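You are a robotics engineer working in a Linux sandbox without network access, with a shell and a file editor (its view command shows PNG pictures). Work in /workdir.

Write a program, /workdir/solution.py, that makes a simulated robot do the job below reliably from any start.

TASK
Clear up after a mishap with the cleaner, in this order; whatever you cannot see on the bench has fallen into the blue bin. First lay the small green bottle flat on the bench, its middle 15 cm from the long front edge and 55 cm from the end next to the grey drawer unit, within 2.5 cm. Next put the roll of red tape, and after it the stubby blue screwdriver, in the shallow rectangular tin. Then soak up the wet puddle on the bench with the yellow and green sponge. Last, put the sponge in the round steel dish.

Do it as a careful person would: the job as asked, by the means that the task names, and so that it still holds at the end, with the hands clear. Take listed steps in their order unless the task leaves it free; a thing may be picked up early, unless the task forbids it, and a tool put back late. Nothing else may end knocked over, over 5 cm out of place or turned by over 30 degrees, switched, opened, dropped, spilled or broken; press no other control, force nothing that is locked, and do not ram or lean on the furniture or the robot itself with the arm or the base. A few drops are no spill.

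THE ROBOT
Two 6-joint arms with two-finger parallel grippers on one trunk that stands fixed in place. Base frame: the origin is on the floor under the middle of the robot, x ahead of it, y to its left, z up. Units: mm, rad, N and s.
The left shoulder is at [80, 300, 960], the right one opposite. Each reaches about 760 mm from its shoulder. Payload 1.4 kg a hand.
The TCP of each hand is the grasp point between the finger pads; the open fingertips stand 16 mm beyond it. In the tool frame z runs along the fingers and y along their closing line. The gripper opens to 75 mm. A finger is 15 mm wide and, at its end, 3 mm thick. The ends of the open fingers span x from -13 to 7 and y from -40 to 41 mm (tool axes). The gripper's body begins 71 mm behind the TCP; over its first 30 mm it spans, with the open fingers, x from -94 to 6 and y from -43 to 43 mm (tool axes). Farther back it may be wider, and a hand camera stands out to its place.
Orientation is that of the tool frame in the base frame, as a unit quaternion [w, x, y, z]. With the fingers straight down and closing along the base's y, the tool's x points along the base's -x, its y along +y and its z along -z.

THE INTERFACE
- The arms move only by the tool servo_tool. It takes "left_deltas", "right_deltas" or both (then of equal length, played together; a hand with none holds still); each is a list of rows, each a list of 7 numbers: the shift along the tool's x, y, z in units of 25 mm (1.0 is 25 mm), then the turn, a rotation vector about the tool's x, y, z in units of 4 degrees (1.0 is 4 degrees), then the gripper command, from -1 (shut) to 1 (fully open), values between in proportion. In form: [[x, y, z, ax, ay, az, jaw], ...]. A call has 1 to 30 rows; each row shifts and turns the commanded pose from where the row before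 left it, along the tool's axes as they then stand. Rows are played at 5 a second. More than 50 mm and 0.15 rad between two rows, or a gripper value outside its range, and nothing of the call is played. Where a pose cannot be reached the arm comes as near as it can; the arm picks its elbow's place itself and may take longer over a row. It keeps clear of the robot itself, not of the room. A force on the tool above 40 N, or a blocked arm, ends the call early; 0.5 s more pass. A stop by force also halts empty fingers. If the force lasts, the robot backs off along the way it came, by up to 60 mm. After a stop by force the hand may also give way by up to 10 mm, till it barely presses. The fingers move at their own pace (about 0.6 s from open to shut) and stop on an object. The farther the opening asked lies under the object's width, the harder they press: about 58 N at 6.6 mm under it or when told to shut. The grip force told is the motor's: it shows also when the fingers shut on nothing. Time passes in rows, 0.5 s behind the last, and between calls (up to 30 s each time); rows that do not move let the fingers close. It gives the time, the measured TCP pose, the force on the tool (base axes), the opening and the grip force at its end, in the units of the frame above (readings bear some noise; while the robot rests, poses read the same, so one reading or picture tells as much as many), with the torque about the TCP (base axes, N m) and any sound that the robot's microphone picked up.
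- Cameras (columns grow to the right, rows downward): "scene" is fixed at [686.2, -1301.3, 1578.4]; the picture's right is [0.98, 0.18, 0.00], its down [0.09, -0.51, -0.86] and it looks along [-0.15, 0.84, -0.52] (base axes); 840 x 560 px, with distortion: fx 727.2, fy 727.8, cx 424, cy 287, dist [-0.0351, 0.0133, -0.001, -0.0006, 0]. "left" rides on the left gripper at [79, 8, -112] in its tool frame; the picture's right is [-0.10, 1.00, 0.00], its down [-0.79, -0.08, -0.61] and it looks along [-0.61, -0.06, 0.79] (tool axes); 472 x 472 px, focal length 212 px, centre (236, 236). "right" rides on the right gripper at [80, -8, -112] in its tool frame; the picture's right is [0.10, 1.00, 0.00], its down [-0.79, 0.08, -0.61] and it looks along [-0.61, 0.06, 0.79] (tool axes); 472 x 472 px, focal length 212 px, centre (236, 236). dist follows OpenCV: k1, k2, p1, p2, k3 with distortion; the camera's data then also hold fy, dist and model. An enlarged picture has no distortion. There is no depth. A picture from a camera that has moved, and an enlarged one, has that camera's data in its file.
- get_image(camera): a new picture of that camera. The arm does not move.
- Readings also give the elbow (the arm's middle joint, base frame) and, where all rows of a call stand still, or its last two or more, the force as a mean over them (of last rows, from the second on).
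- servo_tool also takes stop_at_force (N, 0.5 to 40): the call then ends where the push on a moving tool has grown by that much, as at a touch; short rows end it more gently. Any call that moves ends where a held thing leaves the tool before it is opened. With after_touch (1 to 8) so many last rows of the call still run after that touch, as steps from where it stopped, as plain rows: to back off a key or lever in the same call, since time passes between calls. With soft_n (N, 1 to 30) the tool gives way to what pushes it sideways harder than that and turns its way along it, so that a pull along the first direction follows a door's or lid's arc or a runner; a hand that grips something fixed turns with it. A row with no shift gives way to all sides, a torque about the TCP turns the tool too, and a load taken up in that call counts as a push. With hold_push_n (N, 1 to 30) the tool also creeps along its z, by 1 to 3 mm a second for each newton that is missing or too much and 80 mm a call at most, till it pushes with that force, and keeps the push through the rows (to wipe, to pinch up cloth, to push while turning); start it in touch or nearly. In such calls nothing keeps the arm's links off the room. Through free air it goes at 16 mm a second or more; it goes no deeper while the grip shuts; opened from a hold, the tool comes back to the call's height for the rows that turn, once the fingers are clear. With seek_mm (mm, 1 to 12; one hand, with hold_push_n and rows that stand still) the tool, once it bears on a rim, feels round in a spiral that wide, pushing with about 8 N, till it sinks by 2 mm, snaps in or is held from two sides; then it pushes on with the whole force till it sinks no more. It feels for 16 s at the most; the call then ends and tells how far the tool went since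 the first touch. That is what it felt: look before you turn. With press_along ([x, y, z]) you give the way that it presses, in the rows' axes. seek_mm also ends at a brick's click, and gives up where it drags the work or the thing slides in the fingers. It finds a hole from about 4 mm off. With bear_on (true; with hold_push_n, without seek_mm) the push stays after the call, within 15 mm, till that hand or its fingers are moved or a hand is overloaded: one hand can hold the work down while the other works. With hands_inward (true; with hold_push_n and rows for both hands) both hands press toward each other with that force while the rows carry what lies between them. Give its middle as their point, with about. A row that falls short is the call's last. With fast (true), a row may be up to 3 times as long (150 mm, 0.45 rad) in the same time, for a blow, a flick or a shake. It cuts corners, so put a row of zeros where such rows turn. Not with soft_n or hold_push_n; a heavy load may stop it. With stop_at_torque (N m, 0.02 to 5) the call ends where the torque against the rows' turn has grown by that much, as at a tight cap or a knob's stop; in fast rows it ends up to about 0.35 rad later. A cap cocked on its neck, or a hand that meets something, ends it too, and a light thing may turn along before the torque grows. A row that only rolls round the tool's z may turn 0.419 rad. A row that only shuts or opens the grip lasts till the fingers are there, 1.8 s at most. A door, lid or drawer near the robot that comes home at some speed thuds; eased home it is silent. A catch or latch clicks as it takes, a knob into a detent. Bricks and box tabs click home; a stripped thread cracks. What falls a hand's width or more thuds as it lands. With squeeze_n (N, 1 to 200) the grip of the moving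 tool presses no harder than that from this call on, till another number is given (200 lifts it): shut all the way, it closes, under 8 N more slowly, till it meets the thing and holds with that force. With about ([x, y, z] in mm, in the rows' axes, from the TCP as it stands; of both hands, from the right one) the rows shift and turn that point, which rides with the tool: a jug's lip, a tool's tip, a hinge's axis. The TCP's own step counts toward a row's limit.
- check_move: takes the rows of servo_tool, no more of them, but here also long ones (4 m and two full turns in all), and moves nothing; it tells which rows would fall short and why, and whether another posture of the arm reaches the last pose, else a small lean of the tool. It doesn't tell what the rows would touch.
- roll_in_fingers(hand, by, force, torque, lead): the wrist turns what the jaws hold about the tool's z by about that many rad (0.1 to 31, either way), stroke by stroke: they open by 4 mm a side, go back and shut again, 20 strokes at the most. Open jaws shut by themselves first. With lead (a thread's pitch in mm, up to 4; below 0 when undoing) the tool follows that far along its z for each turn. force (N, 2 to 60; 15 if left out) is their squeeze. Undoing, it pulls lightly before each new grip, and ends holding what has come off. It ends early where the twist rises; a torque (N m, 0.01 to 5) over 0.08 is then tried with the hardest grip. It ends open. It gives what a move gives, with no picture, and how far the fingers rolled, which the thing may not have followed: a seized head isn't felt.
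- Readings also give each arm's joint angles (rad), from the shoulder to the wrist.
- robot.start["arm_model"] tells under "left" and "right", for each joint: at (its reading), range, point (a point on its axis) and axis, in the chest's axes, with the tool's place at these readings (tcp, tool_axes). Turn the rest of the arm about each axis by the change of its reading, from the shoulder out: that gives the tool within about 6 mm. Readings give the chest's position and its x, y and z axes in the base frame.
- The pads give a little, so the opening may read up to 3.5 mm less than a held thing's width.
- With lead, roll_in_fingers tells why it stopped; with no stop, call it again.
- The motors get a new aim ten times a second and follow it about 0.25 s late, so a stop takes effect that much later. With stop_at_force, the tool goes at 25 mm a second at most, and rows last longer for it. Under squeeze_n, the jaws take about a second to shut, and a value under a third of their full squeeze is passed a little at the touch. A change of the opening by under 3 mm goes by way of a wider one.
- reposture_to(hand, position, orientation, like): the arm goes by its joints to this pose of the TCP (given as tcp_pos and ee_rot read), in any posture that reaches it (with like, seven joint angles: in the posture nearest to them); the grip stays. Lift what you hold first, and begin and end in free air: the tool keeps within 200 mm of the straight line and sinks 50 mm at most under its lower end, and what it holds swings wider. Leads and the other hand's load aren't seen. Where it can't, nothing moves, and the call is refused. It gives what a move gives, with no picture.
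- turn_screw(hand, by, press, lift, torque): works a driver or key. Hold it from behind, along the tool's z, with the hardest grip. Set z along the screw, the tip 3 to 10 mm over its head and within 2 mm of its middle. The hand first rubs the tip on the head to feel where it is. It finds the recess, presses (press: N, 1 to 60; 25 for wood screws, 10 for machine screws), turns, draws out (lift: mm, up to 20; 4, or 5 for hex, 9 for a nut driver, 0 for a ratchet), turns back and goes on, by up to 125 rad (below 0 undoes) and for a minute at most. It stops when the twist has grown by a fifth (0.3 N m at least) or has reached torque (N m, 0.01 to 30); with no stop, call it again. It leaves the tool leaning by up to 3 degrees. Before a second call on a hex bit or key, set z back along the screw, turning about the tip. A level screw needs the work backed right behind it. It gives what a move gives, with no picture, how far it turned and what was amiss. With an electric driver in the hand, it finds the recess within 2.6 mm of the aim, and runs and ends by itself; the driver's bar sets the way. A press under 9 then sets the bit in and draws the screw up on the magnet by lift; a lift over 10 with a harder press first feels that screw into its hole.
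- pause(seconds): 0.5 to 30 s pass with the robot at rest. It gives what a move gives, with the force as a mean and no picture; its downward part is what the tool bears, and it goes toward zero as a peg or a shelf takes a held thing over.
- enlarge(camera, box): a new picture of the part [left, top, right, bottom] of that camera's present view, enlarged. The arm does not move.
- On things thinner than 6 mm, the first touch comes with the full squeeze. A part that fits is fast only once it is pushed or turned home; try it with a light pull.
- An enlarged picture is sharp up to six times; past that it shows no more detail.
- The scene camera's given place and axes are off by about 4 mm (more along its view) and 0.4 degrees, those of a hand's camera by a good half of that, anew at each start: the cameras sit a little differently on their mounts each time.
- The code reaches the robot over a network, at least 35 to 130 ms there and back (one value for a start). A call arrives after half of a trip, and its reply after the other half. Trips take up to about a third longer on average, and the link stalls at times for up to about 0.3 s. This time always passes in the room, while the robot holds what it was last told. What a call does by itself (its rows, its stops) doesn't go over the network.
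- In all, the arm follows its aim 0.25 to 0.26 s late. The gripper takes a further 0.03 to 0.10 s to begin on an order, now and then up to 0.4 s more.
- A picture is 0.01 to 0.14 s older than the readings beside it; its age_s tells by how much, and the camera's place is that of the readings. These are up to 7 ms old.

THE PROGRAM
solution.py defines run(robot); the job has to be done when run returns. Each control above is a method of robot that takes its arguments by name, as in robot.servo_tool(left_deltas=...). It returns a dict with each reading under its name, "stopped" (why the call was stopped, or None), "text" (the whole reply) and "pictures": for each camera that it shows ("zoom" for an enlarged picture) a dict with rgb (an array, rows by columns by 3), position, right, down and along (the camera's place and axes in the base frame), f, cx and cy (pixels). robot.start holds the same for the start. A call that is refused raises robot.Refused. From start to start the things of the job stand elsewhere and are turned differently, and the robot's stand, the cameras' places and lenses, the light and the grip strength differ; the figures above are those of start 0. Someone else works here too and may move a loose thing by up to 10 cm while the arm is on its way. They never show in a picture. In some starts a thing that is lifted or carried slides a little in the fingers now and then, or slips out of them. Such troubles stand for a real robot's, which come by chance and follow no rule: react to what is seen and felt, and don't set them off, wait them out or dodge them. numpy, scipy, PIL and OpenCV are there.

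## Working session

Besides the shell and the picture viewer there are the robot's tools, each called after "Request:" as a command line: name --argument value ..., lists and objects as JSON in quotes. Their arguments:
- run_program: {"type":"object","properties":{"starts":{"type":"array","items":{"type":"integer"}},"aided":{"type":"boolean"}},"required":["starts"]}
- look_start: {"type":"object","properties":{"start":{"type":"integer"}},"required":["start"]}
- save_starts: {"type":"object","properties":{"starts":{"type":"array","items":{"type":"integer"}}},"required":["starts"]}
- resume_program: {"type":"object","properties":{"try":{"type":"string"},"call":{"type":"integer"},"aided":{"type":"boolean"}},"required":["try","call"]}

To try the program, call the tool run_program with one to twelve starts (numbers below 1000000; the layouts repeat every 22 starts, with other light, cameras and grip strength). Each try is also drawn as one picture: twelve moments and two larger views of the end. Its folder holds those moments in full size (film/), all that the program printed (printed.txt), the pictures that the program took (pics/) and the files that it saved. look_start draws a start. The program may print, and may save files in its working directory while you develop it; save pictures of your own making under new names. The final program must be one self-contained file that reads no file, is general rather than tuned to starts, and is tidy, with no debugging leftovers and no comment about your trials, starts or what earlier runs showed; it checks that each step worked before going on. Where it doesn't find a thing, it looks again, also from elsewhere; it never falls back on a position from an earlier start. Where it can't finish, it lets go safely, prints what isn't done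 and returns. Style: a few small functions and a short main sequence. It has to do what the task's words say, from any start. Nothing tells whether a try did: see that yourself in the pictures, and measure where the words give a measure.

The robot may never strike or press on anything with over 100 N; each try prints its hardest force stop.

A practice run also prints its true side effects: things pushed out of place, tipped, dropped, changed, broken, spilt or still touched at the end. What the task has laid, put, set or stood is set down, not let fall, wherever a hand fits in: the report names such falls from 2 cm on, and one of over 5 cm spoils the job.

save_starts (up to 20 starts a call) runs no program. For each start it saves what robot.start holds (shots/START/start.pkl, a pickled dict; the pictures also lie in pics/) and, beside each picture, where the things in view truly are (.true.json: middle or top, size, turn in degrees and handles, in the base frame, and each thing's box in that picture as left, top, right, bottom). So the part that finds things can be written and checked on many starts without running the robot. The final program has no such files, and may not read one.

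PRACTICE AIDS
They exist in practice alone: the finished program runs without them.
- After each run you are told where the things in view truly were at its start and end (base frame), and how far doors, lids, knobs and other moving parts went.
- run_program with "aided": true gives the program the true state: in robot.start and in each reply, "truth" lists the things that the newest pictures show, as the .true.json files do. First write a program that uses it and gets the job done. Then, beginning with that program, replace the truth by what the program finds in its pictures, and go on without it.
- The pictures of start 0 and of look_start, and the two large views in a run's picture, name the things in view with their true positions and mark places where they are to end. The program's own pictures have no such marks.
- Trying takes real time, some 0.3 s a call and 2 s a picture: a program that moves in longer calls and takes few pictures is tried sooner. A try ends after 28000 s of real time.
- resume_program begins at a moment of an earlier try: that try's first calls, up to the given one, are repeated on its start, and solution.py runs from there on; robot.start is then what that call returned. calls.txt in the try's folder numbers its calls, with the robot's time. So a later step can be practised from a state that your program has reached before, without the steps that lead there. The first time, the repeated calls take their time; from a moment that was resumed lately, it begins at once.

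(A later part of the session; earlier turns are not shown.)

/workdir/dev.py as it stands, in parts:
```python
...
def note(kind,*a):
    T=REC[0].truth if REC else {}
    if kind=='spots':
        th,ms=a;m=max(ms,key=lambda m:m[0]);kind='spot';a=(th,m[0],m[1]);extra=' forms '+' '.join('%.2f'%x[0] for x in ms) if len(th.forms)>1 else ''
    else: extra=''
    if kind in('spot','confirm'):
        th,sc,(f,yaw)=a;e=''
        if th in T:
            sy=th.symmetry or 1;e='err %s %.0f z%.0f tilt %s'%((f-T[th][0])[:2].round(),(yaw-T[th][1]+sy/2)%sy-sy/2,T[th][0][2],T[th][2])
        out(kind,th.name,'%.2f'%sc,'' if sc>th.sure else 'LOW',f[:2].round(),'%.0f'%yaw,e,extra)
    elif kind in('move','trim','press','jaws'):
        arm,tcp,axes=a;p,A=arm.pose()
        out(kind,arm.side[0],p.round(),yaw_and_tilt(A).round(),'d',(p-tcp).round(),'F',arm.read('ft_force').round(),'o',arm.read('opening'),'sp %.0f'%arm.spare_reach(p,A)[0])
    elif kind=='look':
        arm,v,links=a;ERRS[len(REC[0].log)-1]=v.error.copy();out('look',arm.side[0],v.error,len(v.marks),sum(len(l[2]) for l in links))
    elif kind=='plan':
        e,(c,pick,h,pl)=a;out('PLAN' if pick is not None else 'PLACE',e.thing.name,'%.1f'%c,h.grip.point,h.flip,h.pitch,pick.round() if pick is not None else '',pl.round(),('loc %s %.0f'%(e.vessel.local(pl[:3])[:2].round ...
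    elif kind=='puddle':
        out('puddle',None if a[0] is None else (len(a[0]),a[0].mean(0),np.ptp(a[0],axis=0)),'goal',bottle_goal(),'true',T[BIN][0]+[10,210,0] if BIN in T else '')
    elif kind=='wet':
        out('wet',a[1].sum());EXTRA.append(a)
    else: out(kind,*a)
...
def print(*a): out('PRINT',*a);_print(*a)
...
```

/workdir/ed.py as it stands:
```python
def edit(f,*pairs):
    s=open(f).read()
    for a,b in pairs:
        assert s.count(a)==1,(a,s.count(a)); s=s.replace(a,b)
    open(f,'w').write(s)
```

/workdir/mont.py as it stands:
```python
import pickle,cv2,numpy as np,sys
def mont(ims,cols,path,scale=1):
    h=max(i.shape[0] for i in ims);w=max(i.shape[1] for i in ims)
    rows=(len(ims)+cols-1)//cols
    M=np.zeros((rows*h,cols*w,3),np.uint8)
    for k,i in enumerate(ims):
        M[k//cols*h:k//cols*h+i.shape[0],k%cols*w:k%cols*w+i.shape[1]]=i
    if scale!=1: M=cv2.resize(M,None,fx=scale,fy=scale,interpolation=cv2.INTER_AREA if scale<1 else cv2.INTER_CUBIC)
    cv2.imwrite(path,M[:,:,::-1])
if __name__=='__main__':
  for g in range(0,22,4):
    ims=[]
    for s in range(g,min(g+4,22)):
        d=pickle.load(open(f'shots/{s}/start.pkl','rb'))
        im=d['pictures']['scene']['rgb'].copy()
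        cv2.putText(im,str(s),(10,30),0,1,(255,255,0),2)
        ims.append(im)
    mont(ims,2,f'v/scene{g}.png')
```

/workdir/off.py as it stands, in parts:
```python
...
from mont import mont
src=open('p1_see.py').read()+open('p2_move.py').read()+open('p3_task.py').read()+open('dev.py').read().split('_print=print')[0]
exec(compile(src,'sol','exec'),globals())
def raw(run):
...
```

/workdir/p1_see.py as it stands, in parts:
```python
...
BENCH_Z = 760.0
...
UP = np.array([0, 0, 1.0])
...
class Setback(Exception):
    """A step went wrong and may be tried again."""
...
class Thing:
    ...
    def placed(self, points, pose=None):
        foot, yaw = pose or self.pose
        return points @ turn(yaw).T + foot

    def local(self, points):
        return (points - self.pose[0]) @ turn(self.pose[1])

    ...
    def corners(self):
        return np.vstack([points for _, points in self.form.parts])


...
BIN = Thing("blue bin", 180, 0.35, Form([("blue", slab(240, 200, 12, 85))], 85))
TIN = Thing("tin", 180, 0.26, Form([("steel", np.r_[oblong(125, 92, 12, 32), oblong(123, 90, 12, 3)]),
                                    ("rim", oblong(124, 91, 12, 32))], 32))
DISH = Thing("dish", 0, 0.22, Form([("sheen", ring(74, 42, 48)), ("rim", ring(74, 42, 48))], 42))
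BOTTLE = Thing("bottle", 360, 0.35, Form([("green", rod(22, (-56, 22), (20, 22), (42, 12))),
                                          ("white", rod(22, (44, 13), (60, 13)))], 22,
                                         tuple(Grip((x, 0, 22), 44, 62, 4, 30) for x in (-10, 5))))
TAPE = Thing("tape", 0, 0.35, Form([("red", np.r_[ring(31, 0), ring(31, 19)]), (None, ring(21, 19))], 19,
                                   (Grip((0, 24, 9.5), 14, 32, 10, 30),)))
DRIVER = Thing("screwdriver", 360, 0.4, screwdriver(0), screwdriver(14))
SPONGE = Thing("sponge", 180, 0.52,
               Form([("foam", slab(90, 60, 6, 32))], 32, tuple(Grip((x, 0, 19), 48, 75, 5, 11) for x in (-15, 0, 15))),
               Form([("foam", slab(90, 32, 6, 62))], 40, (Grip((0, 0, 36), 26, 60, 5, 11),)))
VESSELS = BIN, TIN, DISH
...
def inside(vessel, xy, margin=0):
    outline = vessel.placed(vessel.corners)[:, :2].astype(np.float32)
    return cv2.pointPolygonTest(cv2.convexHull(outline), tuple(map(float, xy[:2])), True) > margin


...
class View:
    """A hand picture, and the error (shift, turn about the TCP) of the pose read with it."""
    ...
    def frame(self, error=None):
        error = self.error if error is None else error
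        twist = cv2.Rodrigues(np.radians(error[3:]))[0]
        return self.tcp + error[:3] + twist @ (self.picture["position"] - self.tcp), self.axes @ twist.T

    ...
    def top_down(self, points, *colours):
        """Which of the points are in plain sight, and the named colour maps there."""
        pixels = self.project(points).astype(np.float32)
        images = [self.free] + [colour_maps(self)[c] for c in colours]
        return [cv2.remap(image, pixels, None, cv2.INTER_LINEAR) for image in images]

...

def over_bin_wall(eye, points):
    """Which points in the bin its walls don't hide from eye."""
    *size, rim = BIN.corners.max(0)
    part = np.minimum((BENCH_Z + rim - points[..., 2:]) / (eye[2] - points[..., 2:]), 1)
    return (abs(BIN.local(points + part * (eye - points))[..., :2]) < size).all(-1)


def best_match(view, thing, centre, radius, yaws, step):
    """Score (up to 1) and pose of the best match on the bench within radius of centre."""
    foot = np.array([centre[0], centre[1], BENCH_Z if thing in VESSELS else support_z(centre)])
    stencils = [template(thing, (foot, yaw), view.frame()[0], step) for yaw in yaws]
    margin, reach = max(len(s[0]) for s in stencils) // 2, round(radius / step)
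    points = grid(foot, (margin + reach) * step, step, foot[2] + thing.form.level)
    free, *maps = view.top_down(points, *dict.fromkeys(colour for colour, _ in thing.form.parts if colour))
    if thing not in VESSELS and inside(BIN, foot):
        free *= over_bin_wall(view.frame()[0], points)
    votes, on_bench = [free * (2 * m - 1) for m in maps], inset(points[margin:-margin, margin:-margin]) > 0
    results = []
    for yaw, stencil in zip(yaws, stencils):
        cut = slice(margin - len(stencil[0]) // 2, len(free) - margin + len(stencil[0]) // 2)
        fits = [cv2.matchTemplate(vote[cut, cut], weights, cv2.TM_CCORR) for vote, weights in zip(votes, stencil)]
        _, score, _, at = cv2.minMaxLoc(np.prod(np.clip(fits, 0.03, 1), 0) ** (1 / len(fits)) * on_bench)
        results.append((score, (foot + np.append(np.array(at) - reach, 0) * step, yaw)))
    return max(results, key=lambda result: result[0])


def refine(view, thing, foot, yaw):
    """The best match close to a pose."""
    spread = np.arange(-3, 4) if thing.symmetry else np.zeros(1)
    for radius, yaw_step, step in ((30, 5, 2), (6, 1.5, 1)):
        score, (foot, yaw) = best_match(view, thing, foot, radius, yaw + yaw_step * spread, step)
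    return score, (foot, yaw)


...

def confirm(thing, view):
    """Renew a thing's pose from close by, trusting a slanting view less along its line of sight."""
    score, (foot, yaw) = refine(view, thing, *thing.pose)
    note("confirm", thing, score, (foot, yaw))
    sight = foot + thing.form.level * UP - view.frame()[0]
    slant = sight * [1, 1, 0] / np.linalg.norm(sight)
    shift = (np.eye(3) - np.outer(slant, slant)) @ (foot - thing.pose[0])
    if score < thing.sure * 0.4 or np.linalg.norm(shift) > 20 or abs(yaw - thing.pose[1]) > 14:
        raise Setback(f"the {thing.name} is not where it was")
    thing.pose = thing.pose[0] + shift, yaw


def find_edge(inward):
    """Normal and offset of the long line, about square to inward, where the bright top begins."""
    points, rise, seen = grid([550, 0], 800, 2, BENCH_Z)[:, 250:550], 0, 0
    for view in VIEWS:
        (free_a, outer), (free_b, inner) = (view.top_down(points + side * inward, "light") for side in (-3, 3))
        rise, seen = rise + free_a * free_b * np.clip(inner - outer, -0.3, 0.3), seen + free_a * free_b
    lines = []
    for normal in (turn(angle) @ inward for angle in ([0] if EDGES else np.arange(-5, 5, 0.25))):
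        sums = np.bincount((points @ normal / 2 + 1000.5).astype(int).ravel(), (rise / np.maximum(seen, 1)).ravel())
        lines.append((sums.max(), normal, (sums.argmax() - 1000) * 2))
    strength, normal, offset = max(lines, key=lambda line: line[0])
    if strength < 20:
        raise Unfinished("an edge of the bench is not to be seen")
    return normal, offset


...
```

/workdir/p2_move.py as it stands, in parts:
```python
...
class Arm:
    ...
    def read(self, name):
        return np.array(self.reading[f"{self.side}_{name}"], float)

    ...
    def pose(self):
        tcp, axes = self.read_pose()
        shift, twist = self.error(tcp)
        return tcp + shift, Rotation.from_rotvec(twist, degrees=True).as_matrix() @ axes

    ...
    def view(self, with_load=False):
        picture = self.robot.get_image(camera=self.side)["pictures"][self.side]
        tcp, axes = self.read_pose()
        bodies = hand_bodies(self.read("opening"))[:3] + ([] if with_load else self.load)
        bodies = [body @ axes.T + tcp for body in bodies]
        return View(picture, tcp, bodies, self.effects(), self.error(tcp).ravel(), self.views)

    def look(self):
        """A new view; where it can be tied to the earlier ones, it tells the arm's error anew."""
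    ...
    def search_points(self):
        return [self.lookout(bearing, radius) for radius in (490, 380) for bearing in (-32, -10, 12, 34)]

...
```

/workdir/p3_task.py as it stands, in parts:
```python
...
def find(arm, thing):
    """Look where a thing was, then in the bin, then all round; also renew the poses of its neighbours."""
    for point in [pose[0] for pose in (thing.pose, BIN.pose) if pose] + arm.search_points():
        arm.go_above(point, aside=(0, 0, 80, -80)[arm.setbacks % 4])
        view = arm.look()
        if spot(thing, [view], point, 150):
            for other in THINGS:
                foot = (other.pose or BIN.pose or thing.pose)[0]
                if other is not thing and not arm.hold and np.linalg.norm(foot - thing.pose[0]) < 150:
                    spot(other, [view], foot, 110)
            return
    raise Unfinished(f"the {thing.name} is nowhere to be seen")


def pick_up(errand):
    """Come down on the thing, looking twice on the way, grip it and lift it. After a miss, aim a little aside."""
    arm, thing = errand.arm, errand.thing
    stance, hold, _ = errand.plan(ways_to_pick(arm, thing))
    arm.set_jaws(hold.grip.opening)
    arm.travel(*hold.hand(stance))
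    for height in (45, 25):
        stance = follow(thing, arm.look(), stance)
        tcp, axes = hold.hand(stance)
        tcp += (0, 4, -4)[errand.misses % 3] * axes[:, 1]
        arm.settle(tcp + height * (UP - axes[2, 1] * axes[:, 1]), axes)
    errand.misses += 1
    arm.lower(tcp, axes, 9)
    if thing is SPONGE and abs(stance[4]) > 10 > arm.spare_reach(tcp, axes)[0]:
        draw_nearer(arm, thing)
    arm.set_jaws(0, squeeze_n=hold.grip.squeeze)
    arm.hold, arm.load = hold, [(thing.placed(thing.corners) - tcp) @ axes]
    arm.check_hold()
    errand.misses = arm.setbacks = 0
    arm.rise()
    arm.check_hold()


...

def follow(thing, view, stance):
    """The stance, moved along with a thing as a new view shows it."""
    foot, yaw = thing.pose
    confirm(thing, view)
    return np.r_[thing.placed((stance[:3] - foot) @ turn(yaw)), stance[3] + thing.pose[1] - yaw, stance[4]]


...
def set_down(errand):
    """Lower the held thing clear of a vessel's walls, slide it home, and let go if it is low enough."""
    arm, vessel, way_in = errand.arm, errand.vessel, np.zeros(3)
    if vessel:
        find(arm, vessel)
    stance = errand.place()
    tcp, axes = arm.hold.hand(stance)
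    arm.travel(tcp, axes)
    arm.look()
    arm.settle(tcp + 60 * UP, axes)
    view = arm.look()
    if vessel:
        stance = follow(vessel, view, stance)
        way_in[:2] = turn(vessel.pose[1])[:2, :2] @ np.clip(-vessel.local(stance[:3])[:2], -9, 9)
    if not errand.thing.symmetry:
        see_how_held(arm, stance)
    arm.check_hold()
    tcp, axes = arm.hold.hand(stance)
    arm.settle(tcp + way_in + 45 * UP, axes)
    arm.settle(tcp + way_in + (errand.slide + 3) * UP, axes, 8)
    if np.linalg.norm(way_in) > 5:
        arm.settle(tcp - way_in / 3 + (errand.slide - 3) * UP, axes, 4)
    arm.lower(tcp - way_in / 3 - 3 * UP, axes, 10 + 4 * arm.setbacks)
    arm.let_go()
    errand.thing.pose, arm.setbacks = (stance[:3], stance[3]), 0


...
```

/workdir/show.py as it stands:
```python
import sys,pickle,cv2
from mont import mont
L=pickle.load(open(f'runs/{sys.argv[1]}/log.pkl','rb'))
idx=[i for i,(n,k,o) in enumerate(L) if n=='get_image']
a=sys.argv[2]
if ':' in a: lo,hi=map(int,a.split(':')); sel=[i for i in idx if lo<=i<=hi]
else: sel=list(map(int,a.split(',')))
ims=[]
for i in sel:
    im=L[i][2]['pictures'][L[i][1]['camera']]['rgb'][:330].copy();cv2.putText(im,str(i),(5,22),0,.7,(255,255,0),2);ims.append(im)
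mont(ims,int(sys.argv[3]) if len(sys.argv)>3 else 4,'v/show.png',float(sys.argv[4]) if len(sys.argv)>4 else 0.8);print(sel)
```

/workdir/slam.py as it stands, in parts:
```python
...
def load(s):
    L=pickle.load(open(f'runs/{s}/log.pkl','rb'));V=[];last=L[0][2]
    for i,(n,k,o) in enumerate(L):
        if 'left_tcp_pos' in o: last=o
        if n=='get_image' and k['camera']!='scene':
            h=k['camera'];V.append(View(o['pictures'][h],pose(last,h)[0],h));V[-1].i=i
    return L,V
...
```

Request:
run_program --starts '[38,88,50,52,55,56,57]' --aided true

```text
start 38: the program ran to its end; ended at 399 s after 221 calls; force stops 0; side effects: none; picture: runs/015_start38/film.png
truly, at the start (base frame, mm): cleaner bottle middle [484.0, -279.0, 786.0], turned -166.0 degrees; wide bench top top [600.0, -170.0, 760.0], turned -90.0 degrees; insulating tape middle [541.0, -218.0, 773.0], turned -90.0 degrees; cleaner tin middle [566.0, -542.0, 776.0], turned 159.0 degrees; stubby screwdriver middle [460.0, -190.0, 780.0], turned -90.0 degrees; sponge middle [643.0, -9.0, 776.0]; screw dish middle [544.0, 269.0, 781.0], turned -73.0 degrees; bottle cap middle [471.0, -229.0, 786.0], turned -166.0 degrees; steel bin middle [520.0, -230.0, 802.0], turned -90.0 degrees; core offcut middle [575.0, -311.0, 767.0], turned 8.0 degrees; core offcut middle [514.0, -140.0, 767.0], turned 109.0 degrees; core offcut middle [574.0, -146.0, 767.0], turned -71.0 degrees; choke core middle [706.0, -397.0, 778.0], turned -125.0 degrees; copper coil middle [702.0, -410.0, 778.0], turned -125.0 degrees; dust brush middle [700.0, 180.0, 768.0], turned -86.0 degrees; copper coil middle [716.0, -389.0, 778.0], turned -125.0 degrees
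truly, at the end (base frame, mm): cleaner bottle middle [536.0, -17.0, 782.0], turned 104.0 degrees; wide bench top top [600.0, -170.0, 760.0], turned -90.0 degrees; insulating tape middle [600.0, -543.0, 773.0], turned 176.0 degrees; cleaner tin middle [571.0, -546.0, 776.0], turned 161.0 degrees; stubby screwdriver middle [563.0, -548.0, 789.0], turned 11.0 degrees; sponge middle [544.0, 269.0, 790.0]; screw dish middle [544.0, 269.0, 781.0], turned -73.0 degrees; core offcut middle [575.0, -311.0, 767.0], turned 8.0 degrees; steel bin middle [520.0, -230.0, 802.0], turned -90.0 degrees; copper coil middle [702.0, -410.0, 778.0], turned -125.0 degrees; choke core middle [706.0, -397.0, 778.0], turned -125.0 degrees; copper coil middle [716.0, -389.0, 778.0], turned -125.0 degrees; copper coil middle [715.0, -479.0, 778.0], turned -70.0 degrees; choke core middle [715.0, -492.0, 778.0], turned -70.0 degrees; core offcut middle [514.0, -140.0, 767.0], turned 109.0 degrees; steel yoke middle [731.0, -415.0, 778.0], turned -125.0 degrees
truly, parts that move: scrap scale tare button slides from 0 (shut) to 2 (open) mm: -0 at the start, -0 to -0 on the way, -0 at the end; supply rocker switch turns from -11 (shut) to 11 (open) degrees: -11 at the start, -11 to -11 on the way, -11 at the end; supply fan wheel turns from 0 (shut) to 360 (open) degrees: 0 at the start, 0 to 0 on the way, 0 at the end

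start 88: the program ran to its end; ended at 452 s after 276 calls; force stops 0; side effects: none; picture: runs/015_start88/film.png
truly, at the start (base frame, mm): cleaner bottle middle [534.0, -229.0, 786.0], turned -166.0 degrees; wide bench top top [650.0, -120.0, 760.0], turned -90.0 degrees; insulating tape middle [591.0, -168.0, 773.0], turned -90.0 degrees; cleaner tin middle [603.0, -484.0, 776.0], turned -100.0 degrees; stubby screwdriver middle [510.0, -140.0, 780.0], turned -90.0 degrees; sponge middle [658.0, 113.0, 776.0]; screw dish middle [616.0, 317.0, 781.0], turned -5.0 degrees; bottle cap middle [521.0, -179.0, 786.0], turned -166.0 degrees; steel bin middle [570.0, -180.0, 802.0], turned -90.0 degrees; core offcut middle [625.0, -261.0, 767.0], turned 8.0 degrees; core offcut middle [564.0, -90.0, 767.0], turned 109.0 degrees; core offcut middle [624.0, -96.0, 767.0], turned -71.0 degrees; choke core middle [756.0, -347.0, 778.0], turned -125.0 degrees; copper coil middle [752.0, -360.0, 778.0], turned -125.0 degrees; dust brush middle [750.0, 230.0, 768.0], turned -86.0 degrees; copper coil middle [766.0, -339.0, 778.0], turned -125.0 degrees
truly, at the end (base frame, mm): cleaner bottle middle [586.0, 18.0, 782.0], turned 100.0 degrees; wide bench top top [650.0, -120.0, 760.0], turned -90.0 degrees; insulating tape middle [609.0, -457.0, 773.0], turned -136.0 degrees; cleaner tin middle [615.0, -487.0, 776.0], turned -94.0 degrees; stubby screwdriver middle [627.0, -501.0, 788.0], turned 101.0 degrees; sponge middle [619.0, 318.0, 790.0]; screw dish middle [616.0, 317.0, 781.0], turned -5.0 degrees; core offcut middle [625.0, -262.0, 767.0], turned 8.0 degrees; steel bin middle [570.0, -180.0, 802.0], turned -90.0 degrees; copper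 coil middle [752.0, -360.0, 778.0], turned -125.0 degrees; choke core middle [765.0, -442.0, 778.0], turned -70.0 degrees; choke core middle [756.0, -347.0, 778.0], turned -125.0 degrees; copper coil middle [765.0, -429.0, 778.0], turned -70.0 degrees; copper coil middle [773.0, -452.0, 778.0], turned -70.0 degrees; copper coil middle [766.0, -339.0, 778.0], turned -125.0 degrees; steel yoke middle [781.0, -365.0, 778.0], turned -125.0 degrees
truly, parts that move: scrap scale tare button slides from 0 (shut) to 2 (open) mm: -0 at the start, -0 to -0 on the way, -0 at the end; supply rocker switch turns from -11 (shut) to 11 (open) degrees: -11 at the start, -11 to -11 on the way, -11 at the end; supply fan wheel turns from 0 (shut) to 360 (open) degrees: 0 at the start, 0 to 0 on the way, 0 at the end
Trying again, because the sponge had to be drawn nearer.
Trying again, because something is under the right hand.

start 50: the program ran to its end; ended at 304 s after 139 calls; force stops 0; side effects: none; picture: runs/015_start50/film.png
truly, at the start (base frame, mm): cleaner bottle middle [484.0, -179.0, 786.0], turned -166.0 degrees; insulating tape middle [541.0, -118.0, 773.0], turned -90.0 degrees; cleaner tin middle [473.0, -377.0, 776.0], turned 173.0 degrees; stubby screwdriver middle [460.0, -90.0, 780.0], turned -90.0 degrees; sponge middle [644.0, 67.0, 776.0]; screw dish middle [528.0, 433.0, 781.0], turned 171.0 degrees; bottle cap middle [471.0, -129.0, 786.0], turned -166.0 degrees; core offcut middle [575.0, -211.0, 767.0], turned 8.0 degrees; steel bin middle [520.0, -130.0, 802.0], turned -90.0 degrees; core offcut middle [514.0, -40.0, 767.0], turned 109.0 degrees; copper coil middle [702.0, -310.0, 778.0], turned -125.0 degrees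; choke core middle [706.0, -297.0, 778.0], turned -125.0 degrees; dust brush middle [700.0, 280.0, 768.0], turned -86.0 degrees; core offcut middle [574.0, -46.0, 767.0], turned -71.0 degrees; copper coil middle [716.0, -289.0, 778.0], turned -125.0 degrees; copper coil middle [715.0, -379.0, 778.0], turned -70.0 degrees
truly, at the end (base frame, mm): cleaner bottle middle [484.0, -179.0, 786.0], turned -166.0 degrees; wide bench top top [600.0, -70.0, 760.0], turned -90.0 degrees; insulating tape middle [541.0, -118.0, 773.0], turned -90.0 degrees; cleaner tin middle [473.0, -377.0, 776.0], turned 173.0 degrees; stubby screwdriver middle [460.0, -90.0, 780.0], turned -90.0 degrees; sponge middle [535.0, 275.0, 776.0]; screw dish middle [528.0, 433.0, 781.0], turned 171.0 degrees; bottle cap middle [471.0, -129.0, 786.0], turned -166.0 degrees; steel bin middle [520.0, -130.0, 802.0], turned -90.0 degrees; core offcut middle [514.0, -40.0, 767.0], turned 109.0 degrees; core offcut middle [574.0, -46.0, 767.0], turned -71.0 degrees; choke core middle [706.0, -297.0, 778.0], turned -125.0 degrees; copper coil middle [702.0, -310.0, 778.0], turned -125.0 degrees; copper coil middle [716.0, -289.0, 778.0], turned -125.0 degrees; pliers middle [754.0, -178.0, 768.0], turned -15.0 degrees; steel yoke middle [731.0, -315.0, 778.0], turned -125.0 degrees
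truly, parts that move: scrap scale tare button slides from 0 (shut) to 2 (open) mm: -0 at the start, -0 to -0 on the way, -0 at the end; supply rocker switch turns from -11 (shut) to 11 (open) degrees: -11 at the start, -11 to -11 on the way, -11 at the end; dead supply fan wheel turns from 0 (shut) to 360 (open) degrees: 0 at the start, 0 to 0 on the way, 0 at the end; supply fan wheel turns from 0 (shut) to 360 (open) degrees: 0 at the start, 0 to 0 on the way, 0 at the end
Trying again, because the bottle is not where it was.
Trying again, because the bottle is not where it was.
Trying again, because the bottle is not where it was.
Trying again, because the bottle is not where it was.
Trying again, because the bottle is not where it was.
Trying again, because the bottle is not where it was.
Trying again, because the bottle is not where it was.
Trying again, because the bottle is not where it was.
Trying again, because the bottle is not where it was.
Trying again, because the bottle is not where it was.
Stopped, because the bottle could not be put in its place. Not done: lay the bottle flat, put the tape in the tin, put the screwdriver in the tin, soak up the puddle, put the sponge in the dish, check the bottle.

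start 52: the program ran to its end; ended at 374 s after 214 calls; force stops 0; side effects: none; picture: runs/015_start52/film.png
truly, at the start (base frame, mm): cleaner bottle middle [484.0, -229.0, 786.0], turned -166.0 degrees; insulating tape middle [541.0, -168.0, 773.0], turned -90.0 degrees; cleaner tin middle [439.0, -474.0, 776.0], turned 167.0 degrees; stubby screwdriver middle [460.0, -140.0, 780.0], turned -90.0 degrees; sponge middle [613.0, 32.0, 776.0]; screw dish middle [531.0, 366.0, 781.0], turned -162.0 degrees; bottle cap middle [471.0, -179.0, 786.0], turned -166.0 degrees; steel bin middle [520.0, -180.0, 802.0], turned -90.0 degrees; core offcut middle [575.0, -261.0, 767.0], turned 8.0 degrees; core offcut middle [514.0, -90.0, 767.0], turned 109.0 degrees; core offcut middle [574.0, -96.0, 767.0], turned -71.0 degrees; choke core middle [706.0, -347.0, 778.0], turned -125.0 degrees; copper coil middle [702.0, -360.0, 778.0], turned -125.0 degrees; dust brush middle [700.0, 230.0, 768.0], turned -86.0 degrees; copper coil middle [716.0, -339.0, 778.0], turned -125.0 degrees; scrap scale tare button middle [704.0, 410.0, 779.0], slid to -0.0 (shut 0.0, open 2.0)
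truly, at the end (base frame, mm): cleaner bottle middle [536.0, 24.0, 781.0], turned 100.0 degrees; wide bench top top [600.0, -120.0, 760.0], turned -90.0 degrees; insulating tape middle [473.0, -466.0, 773.0], turned -118.0 degrees; cleaner tin middle [443.0, -471.0, 776.0], turned 167.0 degrees; stubby screwdriver middle [426.0, -468.0, 787.0], turned 33.0 degrees; sponge middle [535.0, 366.0, 790.0]; screw dish middle [531.0, 366.0, 781.0], turned -162.0 degrees; core offcut middle [575.0, -261.0, 767.0], turned 9.0 degrees; steel bin middle [520.0, -180.0, 802.0], turned -90.0 degrees; scrap scale tare button middle [704.0, 410.0, 779.0], slid to -0.0 (shut 0.0, open 2.0); copper coil middle [702.0, -360.0, 778.0], turned -125.0 degrees; choke core middle [715.0, -442.0, 778.0], turned -70.0 degrees; choke core middle [706.0, -347.0, 778.0], turned -125.0 degrees; copper coil middle [715.0, -429.0, 778.0], turned -70.0 degrees; copper coil middle [723.0, -452.0, 778.0], turned -70.0 degrees; copper coil middle [716.0, -339.0, 778.0], turned -125.0 degrees
truly, parts that move: scrap scale tare button slides from 0 (shut) to 2 (open) mm: -0 at the start, -0 to -0 on the way, -0 at the end; dead supply fan wheel turns from 0 (shut) to 360 (open) degrees: 0 at the start, 0 to 0 on the way, 0 at the end; supply rocker switch turns from -11 (shut) to 11 (open) degrees: -11 at the start, -11 to -11 on the way, -11 at the end; supply fan wheel turns from 0 (shut) to 360 (open) degrees: 0 at the start, 0 to 0 on the way, 0 at the end

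start 55: the program ran to its end; ended at 65 s after 32 calls; force stops 0; side effects: none; picture: runs/015_start55/film.png
truly, at the start (base frame, mm): cleaner bottle middle [534.0, -229.0, 786.0], turned -166.0 degrees; wide bench top top [650.0, -120.0, 760.0], turned -90.0 degrees; insulating tape middle [591.0, -168.0, 773.0], turned -90.0 degrees; cleaner tin middle [500.0, -438.0, 776.0], turned -141.0 degrees; stubby screwdriver middle [510.0, -140.0, 780.0], turned -90.0 degrees; sponge middle [688.0, 33.0, 776.0]; screw dish middle [581.0, 340.0, 781.0], turned -171.0 degrees; bottle cap middle [521.0, -179.0, 786.0], turned -166.0 degrees; steel bin middle [570.0, -180.0, 802.0], turned -90.0 degrees; core offcut middle [625.0, -261.0, 767.0], turned 8.0 degrees; core offcut middle [564.0, -90.0, 767.0], turned 109.0 degrees; core offcut middle [624.0, -96.0, 767.0], turned -71.0 degrees; choke core middle [756.0, -347.0, 778.0], turned -125.0 degrees; copper coil middle [752.0, -360.0, 778.0], turned -125.0 degrees; dust brush middle [750.0, 230.0, 768.0], turned -86.0 degrees; copper coil middle [766.0, -339.0, 778.0], turned -125.0 degrees
truly, at the end (base frame, mm): cleaner bottle middle [534.0, -229.0, 786.0], turned -166.0 degrees; wide bench top top [650.0, -120.0, 760.0], turned -90.0 degrees; insulating tape middle [591.0, -168.0, 773.0], turned -90.0 degrees; cleaner tin middle [500.0, -438.0, 776.0], turned -141.0 degrees; stubby screwdriver middle [510.0, -140.0, 780.0], turned -90.0 degrees; sponge middle [688.0, 33.0, 776.0]; screw dish middle [581.0, 340.0, 781.0], turned -171.0 degrees; bottle cap middle [521.0, -179.0, 786.0], turned -166.0 degrees; steel bin middle [570.0, -180.0, 802.0], turned -90.0 degrees; scrap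 scale tare button middle [754.0, 410.0, 779.0], slid to -0.0 (shut 0.0, open 2.0); choke core middle [765.0, -442.0, 778.0], turned -70.0 degrees; copper coil middle [765.0, -429.0, 778.0], turned -70.0 degrees
truly, parts that move: supply rocker switch turns from -11 (shut) to 11 (open) degrees: -11 at the start, -11 to -11 on the way, -11 at the end; scrap scale tare button slides from 0 (shut) to 2 (open) mm: -0 at the start, -0 to -0 on the way, -0 at the end
Stopped, because the sponge is nowhere to be seen. Not done: clear the bottle's place, lay the bottle flat, put the tape in the tin, put the screwdriver in the tin, soak up the puddle, put the sponge in the dish, check the bottle.

start 56: the program ran to its end; ended at 421 s after 240 calls; force stops 0; side effects: none; picture: runs/015_start56/film.png
truly, at the start (base frame, mm): cleaner bottle middle [484.0, -229.0, 786.0], turned -166.0 degrees; insulating tape middle [541.0, -168.0, 773.0], turned -90.0 degrees; cleaner tin middle [528.0, -557.0, 776.0], turned -101.0 degrees; stubby screwdriver middle [460.0, -140.0, 780.0], turned -90.0 degrees; sponge middle [629.0, 56.0, 776.0]; screw dish middle [505.0, 322.0, 781.0], turned -115.0 degrees; bottle cap middle [471.0, -179.0, 786.0], turned -166.0 degrees; steel bin middle [520.0, -180.0, 802.0], turned -90.0 degrees; core offcut middle [575.0, -261.0, 767.0], turned 8.0 degrees; core offcut middle [514.0, -90.0, 767.0], turned 109.0 degrees; choke core middle [706.0, -347.0, 778.0], turned -125.0 degrees; copper coil middle [702.0, -360.0, 778.0], turned -125.0 degrees; copper coil middle [716.0, -339.0, 778.0], turned -125.0 degrees; dust brush middle [700.0, 230.0, 768.0], turned -86.0 degrees; steel yoke middle [731.0, -365.0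, 778.0], turned -125.0 degrees; copper coil middle [715.0, -429.0, 778.0], turned -70.0 degrees
truly, at the end (base frame, mm): cleaner bottle middle [536.0, 19.0, 782.0], turned 95.0 degrees; wide bench top top [600.0, -120.0, 760.0], turned -90.0 degrees; insulating tape middle [505.0, -579.0, 773.0], turned -97.0 degrees; cleaner tin middle [521.0, -555.0, 776.0], turned -107.0 degrees; stubby screwdriver middle [533.0, -548.0, 788.0], turned -127.0 degrees; sponge middle [508.0, 321.0, 790.0]; screw dish middle [505.0, 322.0, 781.0], turned -115.0 degrees; core offcut middle [575.0, -262.0, 767.0], turned 9.0 degrees; steel bin middle [520.0, -180.0, 802.0], turned -90.0 degrees; copper coil middle [702.0, -360.0, 778.0], turned -125.0 degrees; choke core middle [715.0, -442.0, 778.0], turned -70.0 degrees; choke core middle [706.0, -347.0, 778.0], turned -125.0 degrees; scrap scale tare button middle [704.0, 410.0, 779.0], slid to -0.0 (shut 0.0, open 2.0); copper coil middle [715.0, -429.0, 778.0], turned -70.0 degrees; copper coil middle [723.0, -452.0, 778.0], turned -70.0 degrees; copper coil middle [716.0, -339.0, 778.0], turned -125.0 degrees
truly, parts that move: scrap scale tare button slides from 0 (shut) to 2 (open) mm: -0 at the start, -0 to -0 on the way, -0 at the end; supply rocker switch turns from -11 (shut) to 11 (open) degrees: -11 at the start, -11 to -11 on the way, -11 at the end; dead supply fan wheel turns from 0 (shut) to 360 (open) degrees: 0 at the start, 0 to 0 on the way, 0 at the end; supply fan wheel turns from 0 (shut) to 360 (open) degrees: 0 at the start, 0 to 0 on the way, 0 at the end
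Trying again, because the tape is not where it was.

start 57: the program ran to its end; ended at 380 s after 209 calls; force stops 0; side effects: none; picture: runs/015_start57/film.png
truly, at the start (base frame, mm): cleaner bottle middle [434.0, -229.0, 786.0], turned -166.0 degrees; wide bench top top [550.0, -120.0, 760.0], turned -90.0 degrees; insulating tape middle [491.0, -168.0, 773.0], turned -90.0 degrees; cleaner tin middle [423.0, -523.0, 776.0], turned 92.0 degrees; stubby screwdriver middle [410.0, -140.0, 780.0], turned -90.0 degrees; sponge middle [584.0, 48.0, 776.0]; screw dish middle [412.0, 316.0, 781.0], turned 148.0 degrees; bottle cap middle [421.0, -179.0, 786.0], turned -166.0 degrees; steel bin middle [470.0, -180.0, 802.0], turned -90.0 degrees; core offcut middle [525.0, -261.0, 767.0], turned 8.0 degrees; core offcut middle [464.0, -90.0, 767.0], turned 109.0 degrees; core offcut middle [524.0, -96.0, 767.0], turned -71.0 degrees; choke core middle [656.0, -347.0, 778.0], turned -125.0 degrees; copper coil middle [652.0, -360.0, 778.0], turned -125.0 degrees; dust brush middle [650.0, 230.0, 768.0], turned -86.0 degrees; copper coil middle [666.0, -339.0, 778.0], turned -125.0 degrees
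truly, at the end (base frame, mm): cleaner bottle middle [489.0, 18.0, 782.0], turned 95.0 degrees; wide bench top top [550.0, -120.0, 760.0], turned -90.0 degrees; insulating tape middle [438.0, -552.0, 773.0], turned -121.0 degrees; cleaner tin middle [424.0, -524.0, 776.0], turned 94.0 degrees; stubby screwdriver middle [421.0, -508.0, 787.0], turned -45.0 degrees; sponge middle [413.0, 316.0, 790.0]; screw dish middle [412.0, 316.0, 781.0], turned 148.0 degrees; core offcut middle [525.0, -261.0, 767.0], turned 8.0 degrees; scrap scale tare button middle [654.0, 410.0, 779.0], slid to -0.0 (shut 0.0, open 2.0); choke core middle [665.0, -442.0, 778.0], turned -70.0 degrees; copper coil middle [652.0, -360.0, 778.0], turned -125.0 degrees; copper coil middle [665.0, -429.0, 778.0], turned -70.0 degrees; steel bin middle [470.0, -180.0, 802.0], turned -90.0 degrees; choke core middle [656.0, -347.0, 778.0], turned -125.0 degrees; copper coil middle [673.0, -452.0, 778.0], turned -70.0 degrees; copper coil middle [666.0, -339.0, 778.0], turned -125.0 degrees
truly, parts that move: scrap scale tare button slides from 0 (shut) to 2 (open) mm: -0 at the start, -0 to -0 on the way, -0 at the end; supply rocker switch turns from -11 (shut) to 11 (open) degrees: -11 at the start, -11 to -11 on the way, -11 at the end
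```

```bash
cd /workdir && export OMP_NUM_THREADS=1; grep -v "move\|trim\|jaws" runs/015_start55/dev.txt | sed 's/  */ /g; s/array//g; s/ forms.*//' | cut -c1-100 | head -24; grep "bottle\|look r" runs/015_start50/dev.txt | sed 's/  */ /g; s/array//g; s/ forms.*//' | cut -c1-100 | head -12; python3 show.py 015_start55 0:22 5 0.62; cp v/show.png v/a.png; python3 show.py 015_start50 44:64 5 0.62
```

```text
 14 spot blue bin 0.69 [ 575. -178.] 90 err [5. 2.] 0 z802 tilt 0 
 14 spot tin 0.48 [ 503. -437.] 38 err [3. 1.] -0 z776 tilt 0 
 14 spot dish 0.37 [583. 344.] 0 err [2. 4.] 0 z781 tilt 0 
 14 spot sponge 0.39 LOW [692. 38.] 143 err [4. 5.] 3 z776 tilt None
 16 look l [ 3.6 12.4 -5.7 3.4 2.2 -0.3] 692 120
 16 spot sponge 0.28 LOW [ 535. -258.] 104 err [-153. -291.] -36 z776 tilt None
 18 look l [ 1. 9.1 -4.2 3. 2.7 -0.6] 1093 120
 18 spot sponge 0.18 LOW [657. 52.] 30 err [-31. 19.] 70 z776 tilt None
 20 look l [-1.7 3.5 -2.8 1.5 3.6 -0.6] 1227 120
 20 spot sponge 0.33 LOW [689. 56.] 48 err [ 1. 23.] 89 z776 tilt None
 22 look l [-2.8 -1.8 -0.9 -0.2 3.5 -0.6] 1110 120
 22 spot sponge 0.20 LOW [688. 517.] 12 err [ 0. 484.] 52 z776 tilt None
 24 look l [-0.6 -5.5 -0.7 -1.9 3. -0.5] 647 120
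 24 spot sponge 0.12 LOW [652. 564.] 38 err [-36. 531.] 79 z776 tilt None
 26 look l [ 1.9 9.7 -0.5 2.6 2.7 -0.4] 866 120
 26 spot sponge 0.18 LOW [467. -77.] 146 err [-221. -110.] 7 z776 tilt None
 28 look l [-0.9 3.1 0.5 1.4 3.4 -0.6] 1212 120
 28 spot sponge 0.18 LOW [569. 76.] 162 err [-119. 43.] 22 z776 tilt None
 30 look l [-0.8 -1.7 1.6 -0.2 3.4 -0.6] 1123 120
 30 spot sponge 0.19 LOW [561. 503.] 15 err [-127. 470.] 55 z776 tilt None
 32 look l [ 0.7 -6.5 1.5 -1.7 2.9 -0.6] 592 120
 32 spot sponge 0.17 LOW [561. 498.] 30 err [-127. 465.] 70 z776 tilt None
 32 PRINT Stopped, because the sponge is nowhere to be seen. Not done: clear the bottle's place, lay
 32 cpu 26 MB 353
 43 look r [ 2.8 -0.1 -0.9 0.1 -1.6 0.7] 797 120
 43 spot bottle 0.67 [ 482. -178.] 104 err [-2. 1.] -0 z786 tilt 90 
 43 PLAN bottle 10.3 (5, 0, 22) 0 40 [ 482. -178. 764. 104. 0.] [536. 71. 760. 10. 0.] 
 46 look r [ 3.1 0.2 -1. 0.5 -2.4 0.4] 5 0
 46 confirm bottle 0.40 [ 484. -187.] 104 err [ 0. -8.] -0 z786 tilt 90 
 48 look r [ 2.9 0.1 -1.3 0.5 -2.4 0.3] 9 0
 48 confirm bottle 0.06 LOW [ 489. -187.] 109 err [ 5. -8.] 5 z786 tilt 90 
 48 PRINT Trying again, because the bottle is not where it was.
 52 look r [ 3.1 -0.8 -2.3 0.3 -1.5 0.7] 911 120
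 52 spot bottle 0.89 [ 482. -178.] 104 err [-2. 1.] -0 z786 tilt 90 
 52 PLAN bottle 10.7 (5, 0, 22) 0 40 [ 482. -178. 764. 104. 3.] [536. 71. 760. 10. 0.] 
 55 look r [ 3.7 -0.4 -1.9 0.6 -2.3 0.4] 10 0
[3, 5, 7, 10, 12, 14, 16, 18, 20, 22]
[46, 48, 52, 55, 57, 61, 64]
```

View /workdir/v/a.png

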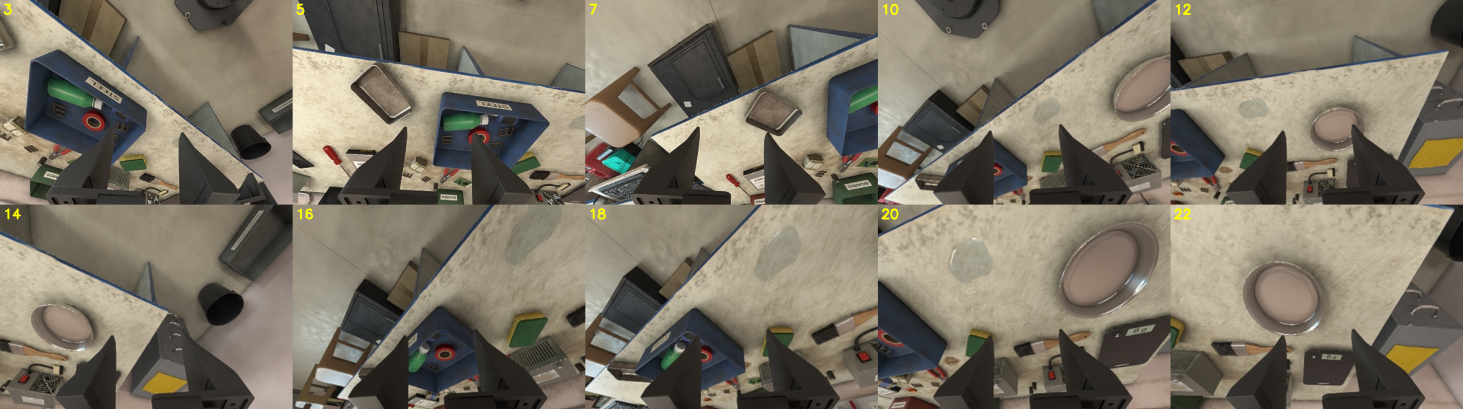

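View /workdir/v/show.png

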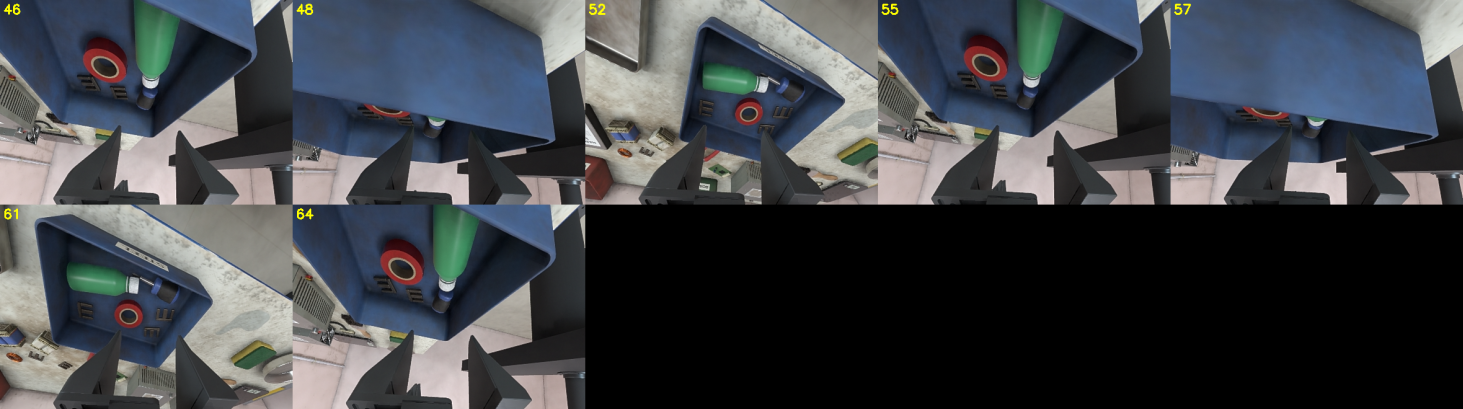

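```bash
cd /workdir && export OMP_NUM_THREADS=1 OPENBLAS_NUM_THREADS=1 && python3 - <<'E'
from ed import edit
s=open('p1_see.py').read()
a=s.index('def over_bin_wall');b=s.index('def best_match')
s=s[:a]+'''def in_sight(view, thing, points):
    """Which points of a thing are hidden neither by the hand nor by the walls of the bin that it lies in."""
    free, eye, (*size, rim) = view.top_down(points)[0], view.frame()[0], BIN.corners.max(0)
    if thing in VESSELS or not inside(BIN, points.mean((0, 1))):
        return free
    part = np.minimum((BENCH_Z + rim - points[..., 2:]) / (eye[2] - points[..., 2:]), 1)
    return free * (abs(BIN.local(points + part * (eye - points))[..., :2]) < size).all(-1)


'''+s[b:]
a=s.index('def confirm');b=s.index('def find_edge')
s=s[:a]+'''def confirm(thing, view):
    """Renew a thing's pose from close by, trusting a slanting view less along its line of sight.

    Tells whether it can still be where it was.
    """
    seen = in_sight(view, thing, thing.placed(thing.corners)[None]).mean()
    score, (foot, yaw) = refine(view, thing, *thing.pose)
    note("confirm", thing, score, (foot, yaw), seen)
    sight = foot + thing.form.level * UP - view.frame()[0]
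    slant = sight * [1, 1, 0] / np.linalg.norm(sight)
    shift = (np.eye(3) - np.outer(slant, slant)) @ (foot - thing.pose[0])
    if score < thing.sure * 0.4 or np.linalg.norm(shift) > 20 or abs(yaw - thing.pose[1]) > 14:
        return seen < 0.45
    thing.pose = thing.pose[0] + shift, yaw
    return True


'''+s[b:]
open('p1_see.py','w').write(s)
edit('p1_see.py',
("""    free, *maps = view.top_down(points, *dict.fromkeys(colour for colour, _ in thing.form.parts if colour))
    if thing not in VESSELS and inside(BIN, foot):
        free *= over_bin_wall(view.frame()[0], points)
""","""    _, *maps = view.top_down(points, *dict.fromkeys(colour for colour, _ in thing.form.parts if colour))
    free = in_sight(view, thing, points)
"""))
edit('p2_move.py',("for radius in (490, 380) for","for radius in (590, 420) for"))
edit('p3_task.py',
("follow(thing, arm.look(), stance)","follow(arm, thing, stance)"),
("""def follow(thing, view, stance):
    \"\"\"The stance, moved along with a thing as a new view shows it.\"\"\"
    foot, yaw = thing.pose
    confirm(thing, view)
""","""def follow(arm, thing, stance):
    \"\"\"The stance, moved along with a thing as a new view shows it. In the end the view from above wins.\"\"\"
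    foot, yaw = thing.pose
    if not confirm(thing, arm.look()) and arm.setbacks % 4 != 3:
        raise Setback(f"the {thing.name} is not where it was")
"""),
("""    view = arm.look()
    if vessel:
        stance = follow(vessel, view, stance)
""","""    if vessel:
        stance = follow(arm, vessel, stance)
"""),
("""    if not errand.thing.symmetry:
        see_how_held""","""    else:
        arm.look()
    if not errand.thing.symmetry:
        see_how_held"""))
edit('dev.py',("        th,sc,(f,yaw)=a;e=''\n","        th,sc,(f,yaw),*seen=a;e='';extra+=' seen %.2f'%seen[0] if seen else ''\n"))
E
cat > t20.py <<'E'
from off import *
import re
N={'bottle':BOTTLE,'tape':TAPE,'screwdriver':DRIVER,'tin':TIN,'dish':DISH,'sponge':SPONGE}
for run in sys.argv[1:]:
    R={r.i:r for r in raw(run)};ERR=pickle.load(open(f'runs/{run}/errs.pkl','rb'))[0]
    B=[r.T[BIN] for r in R.values() if BIN in r.T][0];BIN.pose=(np.r_[B[0][:2],760],B[1]);line=[]
    for l in open(f'runs/{run}/dev.txt'):
        w=l.split()
        if w[1]=='confirm' and w[2] in('bottle','screwdriver') and len(line)<5:
            r=R[int(w[0])];th=N[w[2]]
            v=View(r.picture,r.tcp,r.bodies,None,ERR[r.i],[]);c=r.T[th];th.pose=(np.r_[c[0][:2],764],c[1])
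            line.append('%s %s seen %.2f'%(w[2][:3],w[3],in_sight(v,th,th.placed(th.corners)[None]).mean()))
    print(run,' | '.join(line))
E
python3 t20.py 015_start50 015_start52 015_start88 015_start38 013_start7 013_start0; grep -h "dab\|wet" runs/015_start{38,88,52,56,57}/dev.txt | sed 's/  */ /g; s/760. //' | cut -c1-80
```

```text
015_start50 bot 0.40 seen 0.80 | bot 0.06 seen 0.07 | bot 0.34 seen 0.80 | bot 0.06 seen 0.03 | bot 0.37 seen 0.80
015_start52 bot 0.54 seen 0.83 | bot 0.36 seen 0.80 | scr 0.43 seen 1.00 | scr 0.37 seen 1.00
015_start88 bot 0.36 seen 0.80 | bot 0.18 seen 0.71 | scr 0.49 seen 0.89 | scr 0.40 seen 1.00
015_start38 bot 0.56 seen 0.88 | bot 0.41 seen 0.80 | scr 0.46 seen 1.00 | scr 0.33 seen 0.95
013_start7 bot 0.43 seen 0.82 | bot 0.21 seen 0.70 | bot 0.43 seen 0.82 | bot 0.25 seen 0.72 | scr 0.31 seen 0.85
013_start0 bot 0.42 seen 0.80 | bot 0.20 seen 0.73 | scr 0.41 seen 0.89 | scr 0.42 seen 1.00
174 dab [454.2 49.9 200. 0. ] room 25 123 of 312 least depth 6
178 dab [444.7 84.8 200. 0. ] room 59 118 of 189 least depth 6
181 dab [470.6 39.9 200. 0. ] room 9 43 of 71 least depth 6
186 dab [433.2 90.1 200. 0. ] room 68 17 of 28 least depth 6
191 dab [513.9 52.5 200. 0. ] room 9 11 of 11 least depth 6
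201 wet 0
229 dab [493.8 125.8 190. 0. ] room 65 153 of 362 least depth 17
234 dab [514.8 93. 190. 0. ] room 28 134 of 209 least depth 17
239 dab [488.2 140.1 190. 0. ] room 73 45 of 75 least depth 17
243 dab [532.2 80.8 190. 0. ] room 12 30 of 30 least depth 17
252 wet 0
171 dab [447.6 125.4 10. 0. ] room 59 158 of 360 least depth 18
174 dab [471.5 93. 10. 0. ] room 22 139 of 202 least depth 18
177 dab [438.9 157.3 10. 0. ] room 90 51 of 63 least depth 18
180 dab [475.5 87.7 10. 0. ] room 16 10 of 12 least depth 18
183 dab [401.3 111.1 10. 0. ] room 60 2 of 2 least depth 18
193 wet 0
190 dab [447.5 127. 190. 0. ] room 59 155 of 348 least depth 18
196 dab [465.6 93.6 190. 0. ] room 23 135 of 193 least depth 18
199 dab [439.5 137.8 190. 0. ] room 68 36 of 58 least depth 18
203 dab [514.4 93.1 190. 0. ] room 13 21 of 22 least depth 18
207 dab [397.8 115.2 190. 0. ] room 63 1 of 1 least depth 18
216 wet 0
165 dab [414. 97.6 190. 0. ] room 29 132 of 310 least depth 22
168 dab [389.5 132.9 190. 0. ] room 69 123 of 178 least depth 22
171 dab [422. 86.9 190. 0. ] room 17 23 of 55 least depth 22
177 dab [382.1 140.7 190. 0. ] room 62 21 of 32 least depth 22
181 dab [387.1 129.4 190. 0. ] room 66 11 of 11 least depth 22
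191 wet 0
```

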